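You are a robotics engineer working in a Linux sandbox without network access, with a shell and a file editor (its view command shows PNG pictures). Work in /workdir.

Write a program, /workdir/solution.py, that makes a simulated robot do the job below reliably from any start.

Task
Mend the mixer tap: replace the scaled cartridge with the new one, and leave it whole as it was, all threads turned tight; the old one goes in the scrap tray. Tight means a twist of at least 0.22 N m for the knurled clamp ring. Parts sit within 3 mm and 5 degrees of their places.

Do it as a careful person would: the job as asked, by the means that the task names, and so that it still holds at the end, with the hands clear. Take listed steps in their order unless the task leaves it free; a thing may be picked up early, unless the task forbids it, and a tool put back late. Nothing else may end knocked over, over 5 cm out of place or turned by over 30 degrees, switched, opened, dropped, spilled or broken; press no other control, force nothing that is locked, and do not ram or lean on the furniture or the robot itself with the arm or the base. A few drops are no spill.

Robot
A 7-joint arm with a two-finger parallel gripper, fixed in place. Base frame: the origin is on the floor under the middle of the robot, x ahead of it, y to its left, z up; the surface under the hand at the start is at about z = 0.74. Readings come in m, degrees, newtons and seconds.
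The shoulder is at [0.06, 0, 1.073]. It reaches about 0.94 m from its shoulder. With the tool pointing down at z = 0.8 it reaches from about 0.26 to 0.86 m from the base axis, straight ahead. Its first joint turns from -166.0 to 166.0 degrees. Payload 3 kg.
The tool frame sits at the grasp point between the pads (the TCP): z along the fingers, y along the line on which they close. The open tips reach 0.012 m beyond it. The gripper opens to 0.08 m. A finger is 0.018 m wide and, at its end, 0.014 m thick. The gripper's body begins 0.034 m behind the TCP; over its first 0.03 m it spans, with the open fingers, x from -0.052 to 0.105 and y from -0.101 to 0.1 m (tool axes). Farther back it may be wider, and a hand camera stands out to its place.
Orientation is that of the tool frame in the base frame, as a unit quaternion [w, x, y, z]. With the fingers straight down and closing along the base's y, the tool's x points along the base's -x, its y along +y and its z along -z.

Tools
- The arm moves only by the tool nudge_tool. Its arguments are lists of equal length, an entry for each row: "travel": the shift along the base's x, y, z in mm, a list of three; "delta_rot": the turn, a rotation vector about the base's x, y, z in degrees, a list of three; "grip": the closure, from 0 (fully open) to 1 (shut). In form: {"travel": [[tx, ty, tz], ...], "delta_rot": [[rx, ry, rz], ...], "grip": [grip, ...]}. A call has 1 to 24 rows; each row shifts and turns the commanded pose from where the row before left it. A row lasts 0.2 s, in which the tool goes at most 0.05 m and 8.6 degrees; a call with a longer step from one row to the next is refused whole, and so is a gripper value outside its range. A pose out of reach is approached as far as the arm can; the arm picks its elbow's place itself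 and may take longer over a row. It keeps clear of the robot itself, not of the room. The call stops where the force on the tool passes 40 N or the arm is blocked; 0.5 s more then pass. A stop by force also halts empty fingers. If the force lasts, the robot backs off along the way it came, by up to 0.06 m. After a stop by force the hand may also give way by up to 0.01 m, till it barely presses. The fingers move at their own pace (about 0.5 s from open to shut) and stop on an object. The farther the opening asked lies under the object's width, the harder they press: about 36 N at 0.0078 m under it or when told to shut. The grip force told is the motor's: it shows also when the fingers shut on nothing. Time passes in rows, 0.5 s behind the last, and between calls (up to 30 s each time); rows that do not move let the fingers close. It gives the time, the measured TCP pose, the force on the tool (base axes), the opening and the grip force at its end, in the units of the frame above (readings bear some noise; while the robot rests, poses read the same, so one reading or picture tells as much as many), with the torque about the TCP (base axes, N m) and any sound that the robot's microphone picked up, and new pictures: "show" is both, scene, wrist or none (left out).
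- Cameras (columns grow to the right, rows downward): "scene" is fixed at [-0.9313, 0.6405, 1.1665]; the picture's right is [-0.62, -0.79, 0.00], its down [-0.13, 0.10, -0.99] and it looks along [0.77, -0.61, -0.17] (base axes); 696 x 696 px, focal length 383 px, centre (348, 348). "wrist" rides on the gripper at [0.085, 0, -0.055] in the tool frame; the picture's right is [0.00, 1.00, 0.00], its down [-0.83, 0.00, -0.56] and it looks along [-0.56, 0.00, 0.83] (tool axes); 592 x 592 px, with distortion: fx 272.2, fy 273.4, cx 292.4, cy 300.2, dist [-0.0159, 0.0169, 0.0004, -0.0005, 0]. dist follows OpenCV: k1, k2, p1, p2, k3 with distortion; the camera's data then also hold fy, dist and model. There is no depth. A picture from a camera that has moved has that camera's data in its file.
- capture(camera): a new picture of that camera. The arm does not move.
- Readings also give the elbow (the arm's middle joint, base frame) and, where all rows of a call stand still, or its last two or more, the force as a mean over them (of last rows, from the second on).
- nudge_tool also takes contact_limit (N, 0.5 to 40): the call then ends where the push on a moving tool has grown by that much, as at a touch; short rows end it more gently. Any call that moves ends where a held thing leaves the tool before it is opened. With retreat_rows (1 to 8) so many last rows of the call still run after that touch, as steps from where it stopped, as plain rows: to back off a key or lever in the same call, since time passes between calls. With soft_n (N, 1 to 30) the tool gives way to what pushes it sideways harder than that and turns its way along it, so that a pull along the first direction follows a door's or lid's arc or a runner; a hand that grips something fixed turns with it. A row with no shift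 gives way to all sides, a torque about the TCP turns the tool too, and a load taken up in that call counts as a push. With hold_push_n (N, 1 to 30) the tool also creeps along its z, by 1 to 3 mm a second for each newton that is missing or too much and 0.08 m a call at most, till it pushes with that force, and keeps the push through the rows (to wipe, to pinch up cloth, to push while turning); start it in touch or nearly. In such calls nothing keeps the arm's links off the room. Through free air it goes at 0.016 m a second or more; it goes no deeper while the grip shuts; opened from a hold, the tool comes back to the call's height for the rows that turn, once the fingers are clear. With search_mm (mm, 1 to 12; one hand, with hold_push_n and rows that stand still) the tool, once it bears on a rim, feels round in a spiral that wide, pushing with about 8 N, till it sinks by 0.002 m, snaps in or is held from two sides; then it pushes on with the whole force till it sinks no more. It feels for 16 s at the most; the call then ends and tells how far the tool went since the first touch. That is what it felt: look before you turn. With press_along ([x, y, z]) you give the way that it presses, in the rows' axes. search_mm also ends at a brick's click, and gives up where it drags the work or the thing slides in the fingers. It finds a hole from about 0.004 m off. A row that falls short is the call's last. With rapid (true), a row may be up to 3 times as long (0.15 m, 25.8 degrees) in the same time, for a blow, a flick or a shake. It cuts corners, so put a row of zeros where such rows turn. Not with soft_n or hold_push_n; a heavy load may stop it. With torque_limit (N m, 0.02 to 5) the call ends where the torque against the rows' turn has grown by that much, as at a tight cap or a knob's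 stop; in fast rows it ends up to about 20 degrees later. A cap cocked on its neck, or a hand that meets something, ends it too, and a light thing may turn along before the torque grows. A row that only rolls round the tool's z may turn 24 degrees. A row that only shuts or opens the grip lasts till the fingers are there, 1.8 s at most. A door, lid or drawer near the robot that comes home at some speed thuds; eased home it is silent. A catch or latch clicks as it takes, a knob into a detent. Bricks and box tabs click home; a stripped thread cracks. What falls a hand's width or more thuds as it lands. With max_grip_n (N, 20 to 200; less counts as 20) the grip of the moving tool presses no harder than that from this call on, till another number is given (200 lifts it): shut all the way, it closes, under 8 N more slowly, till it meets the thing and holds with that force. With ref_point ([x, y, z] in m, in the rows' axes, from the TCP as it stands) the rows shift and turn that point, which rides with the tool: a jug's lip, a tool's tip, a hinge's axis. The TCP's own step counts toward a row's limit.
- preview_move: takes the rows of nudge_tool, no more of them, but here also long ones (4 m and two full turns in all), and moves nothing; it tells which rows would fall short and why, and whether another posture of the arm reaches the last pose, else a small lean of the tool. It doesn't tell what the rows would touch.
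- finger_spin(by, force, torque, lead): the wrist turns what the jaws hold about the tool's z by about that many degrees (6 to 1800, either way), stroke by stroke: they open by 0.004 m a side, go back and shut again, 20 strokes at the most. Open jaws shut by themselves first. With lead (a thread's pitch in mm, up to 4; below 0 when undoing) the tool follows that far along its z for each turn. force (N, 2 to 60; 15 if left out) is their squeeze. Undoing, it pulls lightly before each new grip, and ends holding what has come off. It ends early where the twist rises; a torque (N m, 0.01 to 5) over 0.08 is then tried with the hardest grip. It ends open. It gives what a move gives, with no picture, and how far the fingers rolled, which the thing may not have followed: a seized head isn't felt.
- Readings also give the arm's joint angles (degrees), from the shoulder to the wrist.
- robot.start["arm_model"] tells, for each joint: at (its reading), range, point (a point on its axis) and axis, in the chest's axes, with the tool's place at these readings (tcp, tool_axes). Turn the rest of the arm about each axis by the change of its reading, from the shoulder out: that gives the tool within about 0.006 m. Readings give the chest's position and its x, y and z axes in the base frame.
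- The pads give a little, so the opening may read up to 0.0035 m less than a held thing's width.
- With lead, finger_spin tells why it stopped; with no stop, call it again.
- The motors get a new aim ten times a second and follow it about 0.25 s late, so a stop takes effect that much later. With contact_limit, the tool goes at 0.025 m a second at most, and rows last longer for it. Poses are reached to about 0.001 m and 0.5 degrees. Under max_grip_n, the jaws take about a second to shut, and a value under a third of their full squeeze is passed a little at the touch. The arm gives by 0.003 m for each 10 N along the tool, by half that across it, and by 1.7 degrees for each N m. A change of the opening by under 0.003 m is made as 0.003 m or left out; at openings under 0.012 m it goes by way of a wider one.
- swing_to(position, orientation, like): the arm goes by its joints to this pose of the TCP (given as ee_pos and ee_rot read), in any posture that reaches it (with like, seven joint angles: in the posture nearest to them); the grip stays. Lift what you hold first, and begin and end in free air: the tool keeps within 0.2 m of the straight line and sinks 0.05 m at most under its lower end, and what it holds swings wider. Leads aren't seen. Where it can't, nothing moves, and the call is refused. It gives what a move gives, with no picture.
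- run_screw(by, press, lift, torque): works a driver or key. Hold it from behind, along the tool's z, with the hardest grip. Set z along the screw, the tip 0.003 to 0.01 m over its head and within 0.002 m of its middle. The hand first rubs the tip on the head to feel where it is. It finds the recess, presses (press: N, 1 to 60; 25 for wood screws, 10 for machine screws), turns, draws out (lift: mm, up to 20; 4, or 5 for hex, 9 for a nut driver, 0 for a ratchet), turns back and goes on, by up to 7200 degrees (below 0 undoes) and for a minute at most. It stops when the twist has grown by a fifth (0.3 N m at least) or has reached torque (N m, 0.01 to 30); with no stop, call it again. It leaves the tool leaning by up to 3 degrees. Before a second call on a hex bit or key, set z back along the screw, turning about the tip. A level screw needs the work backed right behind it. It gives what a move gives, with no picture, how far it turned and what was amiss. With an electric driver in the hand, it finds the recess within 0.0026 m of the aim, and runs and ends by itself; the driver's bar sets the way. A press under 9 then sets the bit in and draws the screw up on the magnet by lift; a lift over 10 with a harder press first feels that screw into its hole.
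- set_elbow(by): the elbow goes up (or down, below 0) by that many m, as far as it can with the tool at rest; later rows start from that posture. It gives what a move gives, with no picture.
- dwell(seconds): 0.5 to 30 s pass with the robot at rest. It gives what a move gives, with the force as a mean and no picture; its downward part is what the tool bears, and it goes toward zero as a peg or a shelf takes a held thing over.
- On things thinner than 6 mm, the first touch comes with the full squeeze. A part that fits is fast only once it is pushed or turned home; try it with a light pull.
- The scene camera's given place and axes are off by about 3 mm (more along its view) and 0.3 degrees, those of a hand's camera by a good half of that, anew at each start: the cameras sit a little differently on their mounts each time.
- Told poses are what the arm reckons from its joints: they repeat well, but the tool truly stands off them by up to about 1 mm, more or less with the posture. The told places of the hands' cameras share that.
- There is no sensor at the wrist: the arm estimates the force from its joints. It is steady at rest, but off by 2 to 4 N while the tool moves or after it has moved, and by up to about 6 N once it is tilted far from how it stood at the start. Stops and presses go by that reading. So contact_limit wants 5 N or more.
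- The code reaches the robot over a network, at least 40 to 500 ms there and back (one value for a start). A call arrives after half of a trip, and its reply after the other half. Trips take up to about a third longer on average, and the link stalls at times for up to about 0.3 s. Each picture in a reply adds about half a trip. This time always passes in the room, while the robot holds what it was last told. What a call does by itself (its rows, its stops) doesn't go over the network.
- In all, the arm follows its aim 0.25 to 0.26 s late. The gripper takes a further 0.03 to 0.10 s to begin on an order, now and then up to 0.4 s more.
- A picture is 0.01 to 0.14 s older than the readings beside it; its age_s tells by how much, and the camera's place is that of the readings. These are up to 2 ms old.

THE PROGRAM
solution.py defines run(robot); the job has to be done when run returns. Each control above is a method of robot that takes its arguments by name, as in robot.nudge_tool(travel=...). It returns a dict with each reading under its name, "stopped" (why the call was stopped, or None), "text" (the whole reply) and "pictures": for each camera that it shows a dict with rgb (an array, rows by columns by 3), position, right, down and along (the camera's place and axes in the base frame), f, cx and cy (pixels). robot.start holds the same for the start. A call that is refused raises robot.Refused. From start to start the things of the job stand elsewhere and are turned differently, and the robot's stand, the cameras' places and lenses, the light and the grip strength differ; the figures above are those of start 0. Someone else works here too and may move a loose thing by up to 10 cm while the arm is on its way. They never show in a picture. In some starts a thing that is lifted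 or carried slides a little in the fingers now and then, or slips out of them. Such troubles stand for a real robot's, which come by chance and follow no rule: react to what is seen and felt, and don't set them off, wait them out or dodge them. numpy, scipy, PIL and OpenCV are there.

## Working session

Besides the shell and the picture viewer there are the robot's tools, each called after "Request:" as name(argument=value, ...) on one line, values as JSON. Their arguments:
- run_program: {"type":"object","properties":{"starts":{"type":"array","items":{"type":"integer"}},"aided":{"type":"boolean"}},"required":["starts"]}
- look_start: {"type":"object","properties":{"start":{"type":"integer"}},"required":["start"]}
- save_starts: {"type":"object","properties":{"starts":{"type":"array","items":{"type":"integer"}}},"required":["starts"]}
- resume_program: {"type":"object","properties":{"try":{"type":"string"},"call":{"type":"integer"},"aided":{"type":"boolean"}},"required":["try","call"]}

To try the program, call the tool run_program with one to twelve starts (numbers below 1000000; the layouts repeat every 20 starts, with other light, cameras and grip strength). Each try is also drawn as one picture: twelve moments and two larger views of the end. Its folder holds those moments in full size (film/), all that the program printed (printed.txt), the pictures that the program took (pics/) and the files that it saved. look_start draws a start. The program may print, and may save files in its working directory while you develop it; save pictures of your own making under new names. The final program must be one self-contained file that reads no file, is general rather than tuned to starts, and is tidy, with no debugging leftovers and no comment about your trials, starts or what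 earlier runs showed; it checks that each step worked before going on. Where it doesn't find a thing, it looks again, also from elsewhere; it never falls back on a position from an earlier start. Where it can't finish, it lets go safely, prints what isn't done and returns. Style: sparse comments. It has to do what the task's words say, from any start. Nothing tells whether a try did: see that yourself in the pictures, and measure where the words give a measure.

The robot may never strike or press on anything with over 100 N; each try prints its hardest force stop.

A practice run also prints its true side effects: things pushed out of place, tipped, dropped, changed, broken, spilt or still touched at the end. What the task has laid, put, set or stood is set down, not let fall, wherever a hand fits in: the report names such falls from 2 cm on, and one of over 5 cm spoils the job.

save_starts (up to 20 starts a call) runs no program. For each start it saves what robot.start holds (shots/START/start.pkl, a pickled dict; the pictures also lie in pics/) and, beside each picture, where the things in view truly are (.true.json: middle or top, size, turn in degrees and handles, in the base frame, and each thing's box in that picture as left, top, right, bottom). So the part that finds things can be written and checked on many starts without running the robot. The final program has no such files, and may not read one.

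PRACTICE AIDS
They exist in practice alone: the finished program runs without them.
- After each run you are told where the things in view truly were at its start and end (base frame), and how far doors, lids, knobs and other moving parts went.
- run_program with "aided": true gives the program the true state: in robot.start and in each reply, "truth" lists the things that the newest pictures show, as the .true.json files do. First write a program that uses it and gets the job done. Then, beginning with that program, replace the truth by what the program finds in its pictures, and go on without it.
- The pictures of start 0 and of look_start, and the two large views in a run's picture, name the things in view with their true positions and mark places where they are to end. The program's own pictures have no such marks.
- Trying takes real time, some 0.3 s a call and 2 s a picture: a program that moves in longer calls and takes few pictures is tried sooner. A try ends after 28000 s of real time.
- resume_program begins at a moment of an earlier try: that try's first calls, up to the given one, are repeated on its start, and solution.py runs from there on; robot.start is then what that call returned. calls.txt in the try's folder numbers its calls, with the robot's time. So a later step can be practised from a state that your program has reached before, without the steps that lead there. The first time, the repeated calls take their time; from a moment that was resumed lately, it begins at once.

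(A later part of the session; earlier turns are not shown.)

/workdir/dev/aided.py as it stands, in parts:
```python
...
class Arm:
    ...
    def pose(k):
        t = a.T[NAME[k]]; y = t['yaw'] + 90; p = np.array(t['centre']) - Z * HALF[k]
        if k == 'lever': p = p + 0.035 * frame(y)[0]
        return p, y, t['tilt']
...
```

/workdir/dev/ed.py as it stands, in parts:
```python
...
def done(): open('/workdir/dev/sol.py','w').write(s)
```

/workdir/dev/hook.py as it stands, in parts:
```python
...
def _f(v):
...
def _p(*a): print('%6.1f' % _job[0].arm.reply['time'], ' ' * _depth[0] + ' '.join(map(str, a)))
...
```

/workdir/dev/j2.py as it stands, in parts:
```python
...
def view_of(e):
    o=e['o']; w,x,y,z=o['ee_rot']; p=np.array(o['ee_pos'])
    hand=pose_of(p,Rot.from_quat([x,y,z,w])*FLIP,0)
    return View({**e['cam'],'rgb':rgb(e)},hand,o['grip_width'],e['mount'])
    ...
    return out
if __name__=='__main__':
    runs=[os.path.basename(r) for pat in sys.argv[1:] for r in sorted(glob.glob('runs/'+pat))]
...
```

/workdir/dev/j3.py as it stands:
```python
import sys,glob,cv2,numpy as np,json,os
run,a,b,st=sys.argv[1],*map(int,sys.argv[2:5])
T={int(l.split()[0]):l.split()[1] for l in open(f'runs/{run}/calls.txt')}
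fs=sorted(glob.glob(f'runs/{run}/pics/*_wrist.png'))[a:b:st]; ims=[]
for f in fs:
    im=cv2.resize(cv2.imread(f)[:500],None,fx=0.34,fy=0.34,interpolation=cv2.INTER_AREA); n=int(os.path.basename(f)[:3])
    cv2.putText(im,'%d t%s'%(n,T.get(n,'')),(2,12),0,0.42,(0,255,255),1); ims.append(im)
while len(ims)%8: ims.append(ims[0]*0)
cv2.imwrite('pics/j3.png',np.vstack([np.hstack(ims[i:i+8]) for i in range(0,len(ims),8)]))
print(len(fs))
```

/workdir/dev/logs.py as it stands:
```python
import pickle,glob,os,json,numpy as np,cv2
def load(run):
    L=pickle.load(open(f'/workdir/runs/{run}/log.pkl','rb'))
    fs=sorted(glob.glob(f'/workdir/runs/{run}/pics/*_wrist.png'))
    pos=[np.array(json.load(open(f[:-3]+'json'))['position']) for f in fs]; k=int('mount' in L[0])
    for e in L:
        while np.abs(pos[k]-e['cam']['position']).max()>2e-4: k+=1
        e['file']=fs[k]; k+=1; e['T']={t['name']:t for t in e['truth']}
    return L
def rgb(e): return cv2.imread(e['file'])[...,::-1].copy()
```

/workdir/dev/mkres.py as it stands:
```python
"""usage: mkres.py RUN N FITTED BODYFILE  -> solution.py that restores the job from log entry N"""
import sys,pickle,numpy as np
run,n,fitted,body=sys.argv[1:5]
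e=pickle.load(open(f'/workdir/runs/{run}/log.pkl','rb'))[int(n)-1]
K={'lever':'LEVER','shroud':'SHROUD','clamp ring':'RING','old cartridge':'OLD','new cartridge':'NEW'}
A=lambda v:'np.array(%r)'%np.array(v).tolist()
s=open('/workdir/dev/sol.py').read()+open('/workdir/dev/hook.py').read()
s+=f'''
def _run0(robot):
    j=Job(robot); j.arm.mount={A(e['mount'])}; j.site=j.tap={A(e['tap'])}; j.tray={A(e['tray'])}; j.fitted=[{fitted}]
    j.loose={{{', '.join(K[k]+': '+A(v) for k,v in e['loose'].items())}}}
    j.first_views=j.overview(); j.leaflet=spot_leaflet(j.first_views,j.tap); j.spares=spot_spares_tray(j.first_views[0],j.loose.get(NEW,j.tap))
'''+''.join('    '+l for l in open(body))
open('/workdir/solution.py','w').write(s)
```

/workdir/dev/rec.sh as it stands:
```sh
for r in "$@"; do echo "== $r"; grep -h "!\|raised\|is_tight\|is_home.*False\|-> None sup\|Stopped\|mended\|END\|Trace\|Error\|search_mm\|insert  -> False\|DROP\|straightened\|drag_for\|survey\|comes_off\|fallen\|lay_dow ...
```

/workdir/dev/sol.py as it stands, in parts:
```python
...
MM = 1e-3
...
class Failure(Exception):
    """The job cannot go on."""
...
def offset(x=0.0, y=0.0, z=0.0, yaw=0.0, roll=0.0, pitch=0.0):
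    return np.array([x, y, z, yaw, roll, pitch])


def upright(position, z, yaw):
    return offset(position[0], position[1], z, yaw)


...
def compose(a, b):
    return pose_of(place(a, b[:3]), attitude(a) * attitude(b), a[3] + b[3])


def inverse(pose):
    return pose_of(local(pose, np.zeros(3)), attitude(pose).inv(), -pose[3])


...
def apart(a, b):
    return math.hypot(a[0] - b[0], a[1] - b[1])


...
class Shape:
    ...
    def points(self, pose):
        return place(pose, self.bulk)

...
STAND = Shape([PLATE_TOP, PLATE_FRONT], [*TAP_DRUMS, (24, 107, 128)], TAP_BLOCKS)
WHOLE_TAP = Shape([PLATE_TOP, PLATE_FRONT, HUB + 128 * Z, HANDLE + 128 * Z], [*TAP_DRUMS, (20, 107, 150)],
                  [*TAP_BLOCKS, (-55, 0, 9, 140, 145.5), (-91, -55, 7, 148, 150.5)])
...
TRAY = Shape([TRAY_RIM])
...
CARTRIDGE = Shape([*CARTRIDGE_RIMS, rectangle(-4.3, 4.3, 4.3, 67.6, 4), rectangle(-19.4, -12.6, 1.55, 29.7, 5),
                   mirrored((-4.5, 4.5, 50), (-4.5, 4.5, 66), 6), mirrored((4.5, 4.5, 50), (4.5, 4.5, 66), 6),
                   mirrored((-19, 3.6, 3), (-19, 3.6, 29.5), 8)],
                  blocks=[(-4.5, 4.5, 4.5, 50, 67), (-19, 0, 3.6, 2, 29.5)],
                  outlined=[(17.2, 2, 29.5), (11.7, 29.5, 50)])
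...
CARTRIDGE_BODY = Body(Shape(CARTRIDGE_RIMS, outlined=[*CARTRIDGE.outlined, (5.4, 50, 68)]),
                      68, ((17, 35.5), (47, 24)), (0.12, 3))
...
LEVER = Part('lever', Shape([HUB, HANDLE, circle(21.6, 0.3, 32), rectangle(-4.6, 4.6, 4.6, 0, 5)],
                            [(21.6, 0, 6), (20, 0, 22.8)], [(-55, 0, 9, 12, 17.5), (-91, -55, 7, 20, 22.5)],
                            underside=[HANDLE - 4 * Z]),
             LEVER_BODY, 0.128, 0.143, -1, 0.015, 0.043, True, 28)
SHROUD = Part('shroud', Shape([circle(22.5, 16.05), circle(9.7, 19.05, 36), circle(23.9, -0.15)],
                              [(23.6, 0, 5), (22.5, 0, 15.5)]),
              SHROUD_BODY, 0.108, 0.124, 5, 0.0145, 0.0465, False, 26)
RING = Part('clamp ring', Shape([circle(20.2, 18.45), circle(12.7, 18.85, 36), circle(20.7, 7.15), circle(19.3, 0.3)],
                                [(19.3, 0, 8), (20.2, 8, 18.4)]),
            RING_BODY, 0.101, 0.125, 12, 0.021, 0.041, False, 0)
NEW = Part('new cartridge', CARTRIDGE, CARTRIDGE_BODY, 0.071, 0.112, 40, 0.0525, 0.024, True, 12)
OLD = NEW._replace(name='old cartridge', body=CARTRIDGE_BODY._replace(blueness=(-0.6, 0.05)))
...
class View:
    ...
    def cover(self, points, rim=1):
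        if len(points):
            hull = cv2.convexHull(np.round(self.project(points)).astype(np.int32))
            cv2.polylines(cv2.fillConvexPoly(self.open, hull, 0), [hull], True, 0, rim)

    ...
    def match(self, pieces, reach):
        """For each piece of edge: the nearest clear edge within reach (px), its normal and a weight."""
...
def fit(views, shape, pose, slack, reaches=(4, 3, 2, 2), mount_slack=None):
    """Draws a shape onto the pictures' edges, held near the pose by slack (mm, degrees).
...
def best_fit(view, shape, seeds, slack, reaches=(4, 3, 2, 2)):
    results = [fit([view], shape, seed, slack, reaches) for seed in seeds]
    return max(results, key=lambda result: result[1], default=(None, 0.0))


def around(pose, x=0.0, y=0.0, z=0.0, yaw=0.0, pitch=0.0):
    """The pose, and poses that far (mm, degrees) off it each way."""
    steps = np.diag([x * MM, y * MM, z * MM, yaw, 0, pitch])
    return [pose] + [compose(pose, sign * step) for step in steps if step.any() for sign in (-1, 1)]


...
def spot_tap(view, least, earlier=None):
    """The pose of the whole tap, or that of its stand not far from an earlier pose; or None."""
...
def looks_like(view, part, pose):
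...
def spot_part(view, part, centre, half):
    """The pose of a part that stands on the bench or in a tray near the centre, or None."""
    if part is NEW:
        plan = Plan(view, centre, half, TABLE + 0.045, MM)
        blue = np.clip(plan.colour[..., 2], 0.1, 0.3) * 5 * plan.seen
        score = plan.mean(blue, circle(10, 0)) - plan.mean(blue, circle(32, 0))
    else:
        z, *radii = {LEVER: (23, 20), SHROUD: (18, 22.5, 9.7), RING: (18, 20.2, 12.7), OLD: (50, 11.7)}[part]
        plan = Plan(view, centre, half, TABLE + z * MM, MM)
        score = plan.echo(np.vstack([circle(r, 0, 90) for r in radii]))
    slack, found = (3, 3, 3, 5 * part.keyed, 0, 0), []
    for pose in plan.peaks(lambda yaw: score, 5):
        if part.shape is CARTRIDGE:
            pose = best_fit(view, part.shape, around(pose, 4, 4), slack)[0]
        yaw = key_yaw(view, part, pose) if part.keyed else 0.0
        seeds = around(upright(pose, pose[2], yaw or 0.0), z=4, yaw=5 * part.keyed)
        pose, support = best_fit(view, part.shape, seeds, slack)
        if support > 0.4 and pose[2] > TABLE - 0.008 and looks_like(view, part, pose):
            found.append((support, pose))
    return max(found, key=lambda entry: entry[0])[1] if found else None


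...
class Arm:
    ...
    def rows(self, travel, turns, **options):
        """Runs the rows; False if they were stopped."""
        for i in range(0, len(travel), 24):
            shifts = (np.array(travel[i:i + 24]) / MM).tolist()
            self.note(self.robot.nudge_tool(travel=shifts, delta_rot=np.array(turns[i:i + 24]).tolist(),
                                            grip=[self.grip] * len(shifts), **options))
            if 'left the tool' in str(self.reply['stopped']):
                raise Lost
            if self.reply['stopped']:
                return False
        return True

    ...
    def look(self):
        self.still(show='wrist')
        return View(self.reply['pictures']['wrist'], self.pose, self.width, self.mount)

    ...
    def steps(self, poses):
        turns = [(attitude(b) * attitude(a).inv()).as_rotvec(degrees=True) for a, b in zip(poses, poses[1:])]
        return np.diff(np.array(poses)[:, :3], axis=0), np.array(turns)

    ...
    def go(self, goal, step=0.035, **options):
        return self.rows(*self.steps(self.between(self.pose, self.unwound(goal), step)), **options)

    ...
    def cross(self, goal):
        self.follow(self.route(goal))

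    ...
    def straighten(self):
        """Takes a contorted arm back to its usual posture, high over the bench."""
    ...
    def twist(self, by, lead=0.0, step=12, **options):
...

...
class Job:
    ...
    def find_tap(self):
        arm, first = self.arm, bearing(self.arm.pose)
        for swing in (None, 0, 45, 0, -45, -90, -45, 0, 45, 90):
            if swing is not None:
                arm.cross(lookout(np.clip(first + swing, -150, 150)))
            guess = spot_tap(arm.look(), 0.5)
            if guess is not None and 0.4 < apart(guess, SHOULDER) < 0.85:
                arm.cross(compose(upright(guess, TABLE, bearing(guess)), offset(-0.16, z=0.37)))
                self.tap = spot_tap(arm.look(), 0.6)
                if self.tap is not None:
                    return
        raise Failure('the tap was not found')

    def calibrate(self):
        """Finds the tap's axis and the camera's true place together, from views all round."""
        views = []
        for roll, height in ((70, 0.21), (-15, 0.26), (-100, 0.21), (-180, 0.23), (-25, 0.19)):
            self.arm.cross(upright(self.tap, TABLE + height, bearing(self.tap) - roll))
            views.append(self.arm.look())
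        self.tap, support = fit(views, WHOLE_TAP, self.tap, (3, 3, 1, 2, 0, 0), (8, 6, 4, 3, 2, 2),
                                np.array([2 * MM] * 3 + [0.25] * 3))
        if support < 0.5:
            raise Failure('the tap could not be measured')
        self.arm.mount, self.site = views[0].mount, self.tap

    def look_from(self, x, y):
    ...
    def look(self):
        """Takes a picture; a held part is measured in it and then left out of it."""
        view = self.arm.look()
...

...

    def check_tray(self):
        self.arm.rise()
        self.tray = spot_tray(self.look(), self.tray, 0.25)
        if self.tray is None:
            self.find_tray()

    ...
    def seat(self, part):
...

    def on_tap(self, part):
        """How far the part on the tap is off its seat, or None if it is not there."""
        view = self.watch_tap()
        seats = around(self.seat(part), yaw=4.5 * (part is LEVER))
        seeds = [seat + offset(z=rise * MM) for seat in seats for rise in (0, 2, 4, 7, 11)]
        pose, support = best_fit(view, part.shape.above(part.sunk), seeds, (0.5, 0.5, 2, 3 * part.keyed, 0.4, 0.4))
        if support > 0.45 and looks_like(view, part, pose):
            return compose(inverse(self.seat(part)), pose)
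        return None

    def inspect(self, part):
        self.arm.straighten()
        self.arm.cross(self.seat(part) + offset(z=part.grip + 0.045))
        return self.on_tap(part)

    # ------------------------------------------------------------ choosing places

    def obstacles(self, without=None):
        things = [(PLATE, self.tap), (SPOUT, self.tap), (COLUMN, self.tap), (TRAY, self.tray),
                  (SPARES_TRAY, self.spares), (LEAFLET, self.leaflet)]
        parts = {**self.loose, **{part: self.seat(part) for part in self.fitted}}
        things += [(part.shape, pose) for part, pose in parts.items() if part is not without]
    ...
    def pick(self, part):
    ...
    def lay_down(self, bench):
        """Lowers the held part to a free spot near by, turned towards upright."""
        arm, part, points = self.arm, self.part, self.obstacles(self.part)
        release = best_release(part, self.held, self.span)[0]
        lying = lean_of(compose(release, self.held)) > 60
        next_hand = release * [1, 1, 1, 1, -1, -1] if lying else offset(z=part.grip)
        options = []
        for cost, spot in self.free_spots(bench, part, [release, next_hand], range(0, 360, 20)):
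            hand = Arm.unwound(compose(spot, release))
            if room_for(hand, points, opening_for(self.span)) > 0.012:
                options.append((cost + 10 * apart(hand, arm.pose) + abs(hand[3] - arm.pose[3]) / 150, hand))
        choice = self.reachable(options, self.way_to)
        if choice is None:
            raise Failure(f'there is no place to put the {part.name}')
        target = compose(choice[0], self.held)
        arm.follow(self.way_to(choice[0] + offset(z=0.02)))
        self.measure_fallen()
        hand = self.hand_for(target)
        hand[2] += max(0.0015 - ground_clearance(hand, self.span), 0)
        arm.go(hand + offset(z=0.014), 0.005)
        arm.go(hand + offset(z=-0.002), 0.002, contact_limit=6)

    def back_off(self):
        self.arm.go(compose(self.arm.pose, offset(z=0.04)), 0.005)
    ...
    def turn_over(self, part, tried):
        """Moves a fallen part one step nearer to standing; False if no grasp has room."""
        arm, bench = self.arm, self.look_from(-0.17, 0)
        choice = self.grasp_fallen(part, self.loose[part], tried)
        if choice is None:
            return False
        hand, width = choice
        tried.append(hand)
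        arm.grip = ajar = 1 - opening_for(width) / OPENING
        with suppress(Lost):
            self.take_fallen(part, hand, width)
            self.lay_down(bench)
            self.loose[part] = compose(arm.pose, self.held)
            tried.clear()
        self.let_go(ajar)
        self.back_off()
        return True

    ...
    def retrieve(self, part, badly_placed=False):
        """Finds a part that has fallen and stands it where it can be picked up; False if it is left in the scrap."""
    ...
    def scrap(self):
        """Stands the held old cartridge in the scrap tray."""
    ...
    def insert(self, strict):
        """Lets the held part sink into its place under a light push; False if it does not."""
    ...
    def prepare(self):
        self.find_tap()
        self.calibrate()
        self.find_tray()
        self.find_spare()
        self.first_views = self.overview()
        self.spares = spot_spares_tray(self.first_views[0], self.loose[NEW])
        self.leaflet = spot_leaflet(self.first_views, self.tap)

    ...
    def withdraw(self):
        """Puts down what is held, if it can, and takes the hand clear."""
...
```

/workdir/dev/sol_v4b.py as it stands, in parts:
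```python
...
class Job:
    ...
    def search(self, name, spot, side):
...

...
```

```bash
cd /workdir && cut -c1-220 runs/042_start69/printed.txt | head -40; echo; sh dev/rec.sh 042_start65; tail -22 runs/042_start65/printed.txt | cut -c1-220; grep -c DROP runs/042_*/printed.txt
```

```text
   0.0 find_tap 
   0.8  spot_tap 0.5000 -> [755.2 211.4 740.0 y45.3 0.0 0.0] sup 0.70 #1
   4.6  spot_tap 0.6000 -> None sup 0.59 #2
   8.4  spot_tap 0.5000 -> [755.8 209.3 740.0 y45.4 0.0 0.0] sup 0.69 #3
  13.0  spot_tap 0.6000 -> None sup 0.59 #4
  19.6  spot_tap 0.5000 -> [-97.4 736.3 740.0 y44.5 0.0 0.0] sup 0.51 #5
  24.1  spot_tap 0.6000 -> None sup 0.43 #6
  30.8  spot_tap 0.5000 -> [755.8 209.3 740.0 y45.5 0.0 0.0] sup 0.69 #7
  34.8  spot_tap 0.6000 -> None sup 0.57 #8
  39.4  spot_tap 0.5000 -> None sup 0.45 #9
  44.5  spot_tap 0.5000 -> None sup 0.39 #10
  49.6  spot_tap 0.5000 -> None sup 0.45 #11
  54.6  spot_tap 0.5000 -> [755.7 209.0 740.0 y45.0 0.0 0.0] sup 0.69 #12
  58.5  spot_tap 0.6000 -> None sup 0.59 #13
  64.5  spot_tap 0.5000 -> None sup 0.44 #14
  71.2  spot_tap 0.5000 -> None sup 0.39 #15
  71.2 find_tap raised Failure('the tap was not found') w 0.0799
Stopped: the tap was not found. Not done: find the tap, the scrap tray and the new cartridge; remove the lever; remove the shroud; remove the clamp ring; remove the old cartridge; fit the new cartridge; fit the clamp rin
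  71.2 withdraw 
END t=74 pics=15
                                                                                                                                                                                                                            

== 042_start65
 161.1   comes_off  -> False 
 176.4   comes_off  -> False 
 190.8   comes_off  -> True 
 199.3   DROP clamp ring [-174. -207.   80.]
 199.3   set_down raised Lost() w 0.08
 199.3  park raised Lost() w 0.08
 209.5  on_tap clamp ring -> None sup 0.42 #31 tap [213.3 -617.0 740.2 y315.0 0.0 0.0]
 236.3   survey clamp ring at [-110 -185   15] -> [-112 -177   24] lean 92 sup 0.64 #37 TRUE [-113 -176   25] tilt 90
 246.6    grasp_fallen clamp ring [12.0 -653.4 764.9 y-43.2 87.7 -29.1] list0 -> ([7.5 -665.7 768.9 y72.6 22.5 -12.6] 0.0410) 
 259.6    shut_on 0.0410 -> None w 0.0413 gf 30.9 J [-121.5, 68.1, 39.3, 66.6, -26.8, 79.8, -157.5] hand [7.2 -666.3 769.3 y72.7 22.2 -12.5] lean 26 F [-0.4, -1.2, 1.0]
 262.6    measure_fallen  -> None [10.6 0.2 -10.8 y-120.2 -0.4 -66.2]sup 0.59 #39 lean 92 TRUE [-108 -193   61] tilt 90
 262.6    take_fallen clamp ring [7.5 -665.7 768.9 y72.6 22.5 -12.6] 0.0410 -> None held [10.6 0.2 -10.8 y-120.2 -0.4 -66.2] #39
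 278.0    measure_fallen  -> None [9.3 1.1 -10.8 y-119.1 2.0 -64.2]sup 0.86 #40 lean 10 TRUE [-211 -249   33] tilt 11
 282.1    ! stopped in row 9: the force on the tool changed by as much as was aske None  [-116.0 -642.4 758.9 y-206.7 -21.8 -47.1] [1.4, 1.6, -0.3]
 282.1    lay_down view -> None J [-130.0, 54.6, 17.2, 91.6, 50.2, 52.8, 49.8] hand [-116.0 -642.4 758.9 y-206.7 -21.8 -47.1] lean 52 F [1.4, 1.6, -0.3] part lean 12 low 1.0
 305.9   survey clamp ring at [-210 -250   14] -> [-212 -248    9] lean 1 sup 0.74 #44 TRUE [-212 -248   10] tilt 0
 328.7   ! None thud  [30.1 -685.8 927.2 y-88.5 0.2 0.1] [1.0, -0.6, -1.2]
 328.7   DROP old cartridge [ -81. -178.  187.]
 328.7  scrap raised Lost() w 0.08
 333.6  on_tap old cartridge -> None sup 0.20 #47 tap [213.4 -617.2 740.2 y314.9 0.0 0.0]
 360.3   survey old cartridge at [-180 -105   15] -> [-176  -85   17] lean 94 sup 0.57 #53 TRUE [-178  -84   17] tilt 90
 375.4    grasp_fallen old cartridge [3.6 -575.2 759.6 y-7.5 -61.9 70.4] list0 -> ([17.9 -562.3 762.9 y220.7 -20.4 17.7] 0.0355) 
 387.4    shut_on 0.0355 -> None w 0.0361 gf 30.9 J [-64.4, 40.0, -33.9, 125.9, -61.9, -3.1, 113.8] hand [18.4 -562.8 763.3 y-139.2 -20.6 17.8] lean 27 F [1.4, 0.1, -0.8]
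 390.5    measure_fallen  -> None [15.5 -0.8 -12.0 y134.9 -0.2 -66.9]sup 0.35 #55 lean 94 TRUE [-177  -65   52] tilt 90
 390.5    take_fallen old cartridge [17.9 -562.3 762.9 y220.7 -20.4 17.7] 0.0355 -> None held [15.5 -0.8 -12.0 y134.9 -0.2 -66.9] #55
 390.5    lay_down raised Failure('there is no place to put the old cartridge') w 0.0361
 390.5   turn_over raised Failure('there is no place to put the old cartridge') w 0.0361
 390.5  retrieve raised Failure('there is no place to put the old cartridge') w 0.0361
 390.5 remove raised Failure('there is no place to put the old cartridge') w 0.0361
Stopped: there is no place to put the old cartridge. Not done: remove the old cartridge; fit the new cartridge; fit the clamp ring; fit the shroud; fit the lever.
 395.0  ! stopped in row 5: the held thing left the tool; the commanded pose is  None  [29.7 -547.7 875.9 y-139.5 -20.3 17.5] [3.2, -0.9, -0.3]
 395.0  free_spot raised Lost() w 0.0
END t=399 pics=55
 328.7   ! None thud  [30.1 -685.8 927.2 y-88.5 0.2 0.1] [1.0, -0.6, -1.2]
 328.7   DROP old cartridge [ -81. -178.  187.]
 328.7  scrap raised Lost() w 0.08
 333.6  on_tap old cartridge -> None sup 0.20 #47 tap [213.4 -617.2 740.2 y314.9 0.0 0.0]
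 333.6  retrieve old cartridge
 360.3   survey old cartridge at [-180 -105   15] -> [-176  -85   17] lean 94 sup 0.57 #53 TRUE [-178  -84   17] tilt 90
 360.3   turn_over old cartridge list0
 375.4    grasp_fallen old cartridge [3.6 -575.2 759.6 y-7.5 -61.9 70.4] list0 -> ([17.9 -562.3 762.9 y220.7 -20.4 17.7] 0.0355) 
 387.4    shut_on 0.0355 -> None w 0.0361 gf 30.9 J [-64.4, 40.0, -33.9, 125.9, -61.9, -3.1, 113.8] hand [18.4 -562.8 763.3 y-139.2 -20.6 17.8] lean 27 F [1.4, 0.1, -0.8]
 390.5    measure_fallen  -> None [15.5 -0.8 -12.0 y134.9 -0.2 -66.9]sup 0.35 #55 lean 94 TRUE [-177  -65   52] tilt 90
 390.5    take_fallen old cartridge [17.9 -562.3 762.9 y220.7 -20.4 17.7] 0.0355 -> None held [15.5 -0.8 -12.0 y134.9 -0.2 -66.9] #55
 390.5    lay_down raised Failure('there is no place to put the old cartridge') w 0.0361
 390.5   turn_over raised Failure('there is no place to put the old cartridge') w 0.0361
 390.5  retrieve raised Failure('there is no place to put the old cartridge') w 0.0361
 390.5 remove raised Failure('there is no place to put the old cartridge') w 0.0361
Stopped: there is no place to put the old cartridge. Not done: remove the old cartridge; fit the new cartridge; fit the clamp ring; fit the shroud; fit the lever.
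 390.5 withdraw 
 390.5  follow 190 198 206 214 222 230 238 246 254 262 270 278 286 294 302 310 310 far 81 turn 95
 395.0  ! stopped in row 5: the held thing left the tool; the commanded pose is  None  [29.7 -547.7 875.9 y-139.5 -20.3 17.5] [3.2, -0.9, -0.3]
 395.0  free_spot raised Lost() w 0.0
END t=399 pics=55
                                                                                                                                                                                                                            
runs/042_start60/printed.txt:2
runs/042_start61/printed.txt:2
runs/042_start62/printed.txt:2
runs/042_start63/printed.txt:1
runs/042_start64/printed.txt:4
runs/042_start65/printed.txt:2
runs/042_start66/printed.txt:3
runs/042_start67/printed.txt:2
runs/042_start68/printed.txt:2
runs/042_start69/printed.txt:0
runs/042_start70/printed.txt:3
runs/042_start71/printed.txt:3
```

```bash
cd /workdir && python3 dev/j3.py 042_start69 0 24 1
```

```text
16
```

View /workdir/pics/j3.png

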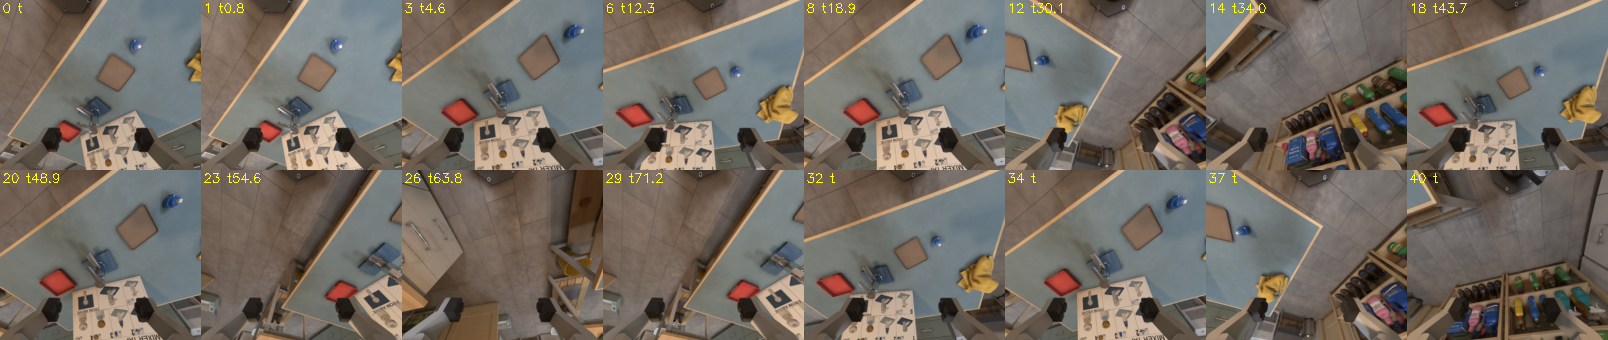

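```bash
cd /workdir && cat > dev/j8.py <<'E'
import re,glob,collections,sys
D=collections.defaultdict(list)
for f in sorted(sum((glob.glob('/workdir/runs/%s/printed.txt'%p) for p in sys.argv[1:]),[])):
    run=f.split('/')[3]
    for l in open(f):
        m=re.search(r'(spot_tap|on_tap|refit|spot_tray|spot_spares_tray) (.*?) -> (None|\[.*?\]) sup ([\d.]+) #(\d+)',l)
        if m:
            key=m[1]+' '+(re.sub(r'\[.*','',m[2]).strip())+(' NONE' if m[3]=='None' else '')
            if 'least' not in key: D[key].append((float(m[4]),run[:3]+'/'+run[9:],int(m[5])))
for k,v in sorted(D.items()):
    if 'spot_tray' in k: continue
    v.sort(reverse='NONE' in k); print(k,len(v),'med',v[len(v)//2][0],' '.join('%.2f:%s#%d'%x for x in v[:7]))
E
python3 dev/j8.py '029*' '03[2-7]*' '04[02]*'
```

```text
on_tap clamp ring 688 med 0.68 0.51:037/25#28 0.53:034/50#27 0.54:037/33#67 0.55:037/33#28 0.55:037/33#66 0.56:034/56#24 0.56:034/59#24
on_tap clamp ring NONE 23 med 0.41 0.47:029/35#50 0.45:036/29#102 0.45:032/36#31 0.45:029/22#44 0.45:029/20#37 0.44:036/29#106 0.44:036/29#104
on_tap lever 111 med 0.79 0.69:037/33#15 0.70:042/70#101 0.71:037/29#15 0.73:029/30#17 0.73:037/33#90 0.74:029/30#138 0.74:036/25#15
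on_tap lever NONE 21 med 0.18 0.24:029/25#16 0.23:042/64#16 0.23:029/26#16 0.22:034/53#16 0.21:029/26#174 0.21:029/20#128 0.20:029/24#16
on_tap new cartridge 69 med 0.63 0.54:034/50#49 0.55:032/40#45 0.55:040/60#44 0.56:029/20#77 0.56:032/36#60 0.56:034/54#45 0.56:040/70#45
on_tap new cartridge NONE 5 med 0.31 0.38:034/53#47 0.36:042/66#65 0.31:042/63#41 0.31:029/21#75 0.28:042/67#82
on_tap old cartridge 60 med 0.57 0.48:029/30#55 0.49:034/50#34 0.50:042/60#92 0.51:034/54#33 0.52:029/26#62 0.52:040/60#32 0.52:042/68#36
on_tap old cartridge NONE 9 med 0.25 0.33:034/55#34 0.30:029/29#56 0.28:042/71#37 0.25:042/67#40 0.25:029/24#46 0.24:042/64#77 0.24:029/32#81
on_tap shroud 113 med 0.71 0.62:029/30#28 0.63:029/30#129 0.64:034/50#76 0.64:042/65#18 0.65:034/50#20 0.65:034/55#18 0.65:037/25#20
on_tap shroud NONE 23 med 0.29 0.37:042/61#67 0.34:029/21#22 0.33:029/26#93 0.32:034/53#77 0.32:032/38#66 0.31:042/68#66 0.31:034/58#21
refit clamp ring 142 med 0.79 0.53:036/29#80 0.53:036/29#87 0.53:036/29#90 0.55:036/29#73 0.56:036/29#66 0.65:036/29#89 0.66:029/30#90
refit clamp ring NONE 4 med 0.07 0.09:029/31#71 0.07:042/62#69 0.07:034/57#48 0.04:032/37#46
refit lever 122 med 0.77 0.62:029/30#132 0.62:034/50#78 0.64:029/30#131 0.65:034/50#79 0.66:042/70#85 0.67:042/70#93 0.69:042/70#84
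refit lever NONE 2 med 0.04 0.07:032/46#75 0.04:036/21#98
refit new cartridge 120 med 0.69 0.59:029/30#83 0.61:037/33#45 0.62:042/68#43 0.63:032/37#39 0.63:034/48#39 0.63:040/60#39 0.63:042/60#99
refit new cartridge NONE 2 med 0.04 0.08:029/27#78 0.04:029/21#94
refit old cartridge 17 med 0.51 0.45:029/30#72 0.46:029/30#76 0.49:029/30#75 0.49:042/64#93 0.50:029/24#69 0.50:029/29#83 0.50:042/64#92
refit old cartridge NONE 1 med 0.43 0.43:029/30#73
refit shroud 133 med 0.79 0.70:034/50#69 0.70:034/50#70 0.70:037/33#72 0.71:029/27#185 0.72:029/29#173 0.72:029/30#123 0.72:042/68#64
refit shroud NONE 3 med 0.08 0.12:034/50#66 0.08:029/22#117 0.06:029/29#141
spot_spares_tray  57 med 0.84 0.68:042/71#11 0.72:029/31#15 0.74:029/20#11 0.76:029/30#15 0.77:034/50#13 0.78:032/46#11 0.80:032/37#11
spot_tap . 0.5000 38 med 0.69 0.53:032/45#1 0.55:034/59#1 0.59:032/36#1 0.60:032/42#1 0.62:029/29#1 0.62:034/56#1 0.62:034/57#1
spot_tap . 0.5000 NONE 14 med 0.37 0.49:029/31#4 0.48:029/31#2 0.43:032/41#1 0.43:029/31#3 0.41:032/47#2 0.40:029/30#3 0.38:029/21#1
spot_tap . 0.6000 36 med 0.75 0.61:034/50#4 0.64:034/48#2 0.65:034/49#2 0.66:029/30#6 0.69:032/46#2 0.70:029/24#2 0.71:029/26#2
spot_tap . 0.6000 NONE 2 med 0.37 0.56:034/50#2 0.37:032/45#2
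spot_tap 0.5000 30 med 0.72 0.51:042/69#5 0.58:037/33#1 0.62:036/29#1 0.62:037/29#1 0.67:040/66#1 0.67:042/64#1 0.67:042/66#1
spot_tap 0.5000 NONE 6 med 0.39 0.45:042/69#11 0.45:042/69#9 0.44:042/69#14 0.39:042/69#15 0.39:042/69#10 0.38:036/21#1
spot_tap 0.6000 21 med 0.72 0.61:040/70#2 0.65:042/68#2 0.66:042/70#2 0.67:042/66#6 0.67:042/71#2 0.68:040/66#6 0.70:036/25#2
spot_tap 0.6000 NONE 9 med 0.43 0.59:042/69#13 0.59:042/69#4 0.59:042/69#2 0.57:042/69#8 0.43:042/69#6 0.40:042/66#4 0.40:042/66#2
```

```bash
cd /workdir && cat > dev/j9.py <<'E'
import sys,glob,os,re,collections; sys.path.insert(0,'dev')
from j2 import view_of
from logs import *
import sol
from sol import *
from multiprocessing import Pool
P={p.name:p for p in (LEVER,SHROUD,RING,OLD,NEW)}
def job(run):
    try: L=load(run)
    except Exception as x: return []
    out=[]; cal=[e for e in L if e['tag'].startswith('calibrate')]
    if len(cal)<5: return []
    nxt=L[[id(e) for e in L].index(id(cal[-1]))+1]
    vs=[view_of({**e,'mount':nxt['mount']}) for e in cal]
    out.append(('calibrate',fit(vs,WHOLE_TAP,nxt['tap'],np.zeros(6),(2,))[1],run,0))
    rec=[]; f0=sol.fit
    for n,e in enumerate(L[:-1]):
        tag=e['tag']
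        if re.match('watch_tap|on_tap|align',tag) and n%2==0:
            v=view_of(e)
            if e['part']: v.cover(P[e['part']].shape.points(compose(v.hand,L[n+1]['held'] if L[n+1]['part']==e['part'] else e['held'])))
            out.append(('stand '+str(e['part']),fit([v],STAND,L[n+1]['tap'],(1,1,0,0.5,0,0),(2,2))[1],run,n+1))
        if tag.startswith('locate') and 'old cartridge' in e['loose'] and apart(e['loose']['old cartridge'],view_of(e).hand)<0.08:
            v=view_of(e); q=e['loose']['old cartridge']
            a=max(best_fit(v,CARTRIDGE,[upright(q,q[2],y)],(3,3,3,5,0,0))[1] for y in range(0,360,15)); b=best_fit(v,CARTRIDGE_BODY.core,[q],(3,3,3,0,0,0))[1]
            out.append(('locate old shape',a,run,n+1)); out.append(('locate old core',b,run,n+1)); out.append(('locate old found',float(spot_part(v,OLD,q,0.14) is not None),run,n+1))
        if tag.startswith('check_tray') and L[n+1]['tray'] is not None:
            v=view_of(e)
            if e['part']: v.cover(P[e['part']].shape.points(compose(v.hand,e['held'])))
            out.append(('tray',fit([v],TRAY,L[n+1]['tray'],(1,1,0,0.5,0,0),(2,2))[1],run,n+1))
        if tag.startswith('pick') and not tag.startswith('pick/x') and L[n-1]['tag'].startswith('locate'):
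            for name,q in e['loose'].items():
                if apart(q,view_of(e).hand)<0.008:
                    out.append(('spot '+name,fit([view_of(L[n-1])],P[name].shape,q,(1,1,1,1,0,0),(2,2))[1],run,n))
    return out
if __name__=='__main__':
    cv2.setNumThreads(1)
    runs=[os.path.basename(r) for pat in sys.argv[1:] for r in sorted(glob.glob('runs/'+pat))]
    D=collections.defaultdict(list)
    for k,s,run,n in sum(Pool(2).map(job,runs,1),[]): D[k].append((s,run[:3]+'/'+run[9:],n))
    for k,v in sorted(D.items()): v.sort(); print(k,len(v),'med %.2f'%v[len(v)//2][0],' '.join('%.2f:%s#%d'%x for x in v[:7]))
E
timeout 570 python3 dev/j9.py '029*' '03[24]*' '04[02]*'; awk '$2>359 && $2<362' runs/042_start65/calls.txt
```

```text
calibrate 51 med 0.75 0.71:029/30#0 0.72:042/66#0 0.72:034/50#0 0.72:029/29#0 0.72:042/60#0 0.72:034/48#0 0.73:042/70#0
locate old core 43 med 0.68 0.54:029/30#89 0.60:042/67#66 0.61:029/29#82 0.61:029/30#71 0.62:029/30#74 0.63:029/24#67 0.64:029/32#95
locate old found 43 med 1.00 0.00:029/29#77 0.00:042/67#66 1.00:029/20#100 1.00:029/21#131 1.00:029/22#81 1.00:029/22#103 1.00:029/24#67
locate old shape 43 med 0.71 0.58:029/30#89 0.59:042/64#91 0.62:029/24#67 0.62:029/30#74 0.63:029/29#77 0.63:042/71#51 0.63:029/29#82
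spot clamp ring 62 med 0.81 0.64:029/30#89 0.72:029/20#78 0.73:034/48#47 0.73:029/20#100 0.74:032/46#48 0.74:029/30#104 0.75:034/54#46
spot lever 56 med 0.84 0.71:034/50#77 0.72:034/51#70 0.74:034/56#69 0.74:040/67#108 0.75:042/70#91 0.76:042/67#133 0.76:040/70#74
spot new cartridge 56 med 0.71 0.60:029/30#81 0.61:034/50#39 0.62:034/51#37 0.63:040/70#37 0.65:042/70#45 0.65:032/37#37 0.65:029/32#102
spot old cartridge 9 med 0.53 0.40:034/55#52 0.46:029/29#82 0.47:029/30#71 0.49:029/30#74 0.53:042/71#51 0.55:042/64#91 0.55:029/24#67
spot shroud 64 med 0.87 0.76:042/60#122 0.79:034/50#68 0.81:029/22#119 0.81:042/68#62 0.81:029/32#124 0.81:029/29#143 0.82:029/32#146
stand None 476 med 0.87 0.71:029/29#147 0.71:040/60#55 0.71:034/56#55 0.71:029/24#95 0.71:029/24#97 0.72:042/60#119 0.72:040/60#57
stand clamp ring 102 med 0.88 0.81:042/67#113 0.81:034/55#75 0.81:034/50#55 0.83:032/46#53 0.83:032/41#53 0.83:029/31#77 0.83:032/45#51
stand lever 100 med 0.89 0.82:042/68#181 0.82:042/68#183 0.83:042/70#97 0.83:042/62#121 0.84:042/62#119 0.84:042/62#123 0.85:042/70#99
stand new cartridge 108 med 0.87 0.80:032/44#43 0.80:034/50#43 0.80:034/50#45 0.81:029/29#95 0.82:042/67#105 0.83:034/54#43 0.83:032/42#41
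stand shroud 108 med 0.88 0.80:032/46#69 0.80:032/44#65 0.81:032/46#71 0.82:032/44#63 0.82:032/44#67 0.83:032/45#67 0.83:042/67#131
tray 98 med 0.76 0.57:032/42#36 0.63:034/56#36 0.63:029/20#67 0.63:029/31#58 0.64:029/21#70 0.65:029/21#68 0.65:032/40#34
178 359.4 s nudge_tool
179 360.3 s nudge_tool
```

```bash
cd /workdir && cat > /tmp/e.py <<'E'
import sys; sys.path.insert(0,'dev'); from ed import *
rep('''            guess = spot_tap(arm.look(), 0.5)
''','''            guess = spot_tap(arm.look(), 0.47)
''')
rep('''                self.tap = spot_tap(arm.look(), 0.6)
                if self.tap is not None:
                    return
''','''                self.tap = spot_tap(arm.look(), 0.47)
                if self.tap is not None and apart(self.tap, guess) < 0.025 and self.calibrate():
                    return
''')
rep('''        """Finds the tap's axis and the camera's true place together, from views all round."""''',
'''        """Finds the tap's axis and the camera's true place together, from views all round; False if they disagree."""''')
rep('''        if support < 0.5:
            raise Failure('the tap could not be measured')
        self.arm.mount, self.site = views[0].mount, self.tap
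''','''        if support < 0.58:
            return False
        self.arm.mount, self.site = views[0].mount, self.tap
        return True
''')
rep('''        self.find_tap()
        self.calibrate()
''','''        self.find_tap()
''')
rep('''        seeds = around(upright(pose, pose[2], yaw or 0.0), z=4, yaw=5 * part.keyed)
''','''        if yaw is None or part is OLD:
            seeds = [upright(pose, pose[2], yaw) for yaw in range(0, 360, 15)]
        else:
            seeds = around(upright(pose, pose[2], yaw), z=4, yaw=5 * part.keyed)
''')
rep('''        if support > 0.45 and looks_like(view, part, pose):
            return compose(inverse(self.seat(part)), pose)''','''        if support > (0.4 if part is OLD else 0.45) and looks_like(view, part, pose):
            return compose(inverse(self.seat(part)), pose)''')
rep('''    def inspect(self, part):
        self.arm.straighten()
        self.arm.cross(self.seat(part) + offset(z=part.grip + 0.045))
        return self.on_tap(part)
''','''    def inspect(self, part):
        """Looks for the part on the tap from the front and, if need be, from one side."""
        self.arm.straighten()
        self.arm.cross(self.seat(part) + offset(z=part.grip + 0.045))
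        off = self.on_tap(part)
        if off is None:
            self.arm.twist(-35)
            off = self.on_tap(part)
            self.arm.twist(35)
        return off
''')
rep('''        """Lowers the held part to a free spot near by, turned towards upright."""''',
'''        """Lowers the held part to a free spot near by, turned towards upright; False if none is in reach."""''')
rep('''            raise Failure(f'there is no place to put the {part.name}')
''','''            return False
''')
rep('''        arm.go(hand + offset(z=-0.002), 0.002, contact_limit=6)
''','''        arm.go(hand + offset(z=-0.002), 0.002, contact_limit=6)
        return True
''')
rep('''            self.lay_down(bench)
            self.loose[part] = compose(arm.pose, self.held)
            tried.clear()
''','''            if self.lay_down(bench):
                tried.clear()
            else:
                arm.go(hand, 0.003, contact_limit=6)
            self.loose[part] = compose(arm.pose, self.held)
''')
done()
E
python3 /tmp/e.py && awk 'length>120' dev/sol.py; cat > /tmp/body.py <<'E'
_re = Arm.reaches
def rr(self, way):
    travel, turns = self.steps([self.pose, *way[:-3:len(way) // 8 + 1], *way[-3:]])
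    reply = self.robot.preview_move(travel=(travel / MM).tolist(), delta_rot=turns.tolist(), grip=[self.grip] * len(travel))
    _p('preview', _f(way[-1]), len(travel), str(reply)[:330])
    return 'would fall short' not in reply
Arm.reaches = rr
j.loose.pop(OLD, None); j.loose[OLD] = np.array([0.0036, -0.5752, 0.7596, -7.5, -61.9, 70.4])
j.retrieve(OLD)
j.pick(OLD); j.scrap()
j.withdraw()
E
python3 dev/mkres.py 042_start65 53 "" /tmp/body.py
```

```text
(no output)
```

Request:
resume_program(try="042_start65", call=179, aided=true)

```text
start 65: the program ran to its end; ended at 684 s after 132 calls; force stops 0; side effects: none; picture: runs/043_start65/film.png
truly, at the start (base frame, m): new cartridge middle [0.363, -0.316, 0.778], turned 166.0 degrees; mixer shroud middle [0.214, -0.617, 0.858], turned -135.0 degrees; mixer lever middle [0.189, -0.592, 0.883], turned -135.0 degrees; scrap tray top [0.004, -0.722, 0.744], turned -110.0 degrees
truly, at the end (base frame, m): new cartridge middle [0.363, -0.316, 0.778], turned 166.0 degrees; knurled clamp ring middle [-0.112, -0.642, 0.75], turned -8.0 degrees; mixer shroud middle [0.108, -0.451, 0.749], turned -139.0 degrees; scaled cartridge middle [0.005, -0.694, 0.778], turned 156.0 degrees; scrap tray top [0.004, -0.722, 0.744], turned -110.0 degrees; scrap tray middle [0.004, -0.722, 0.755], turned -110.0 degrees; mixer tap body middle [0.195, -0.598, 0.794], turned -135.0 degrees; mixer tap leaflet middle [0.364, -0.783, 0.873], turned -143.0 degrees
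```

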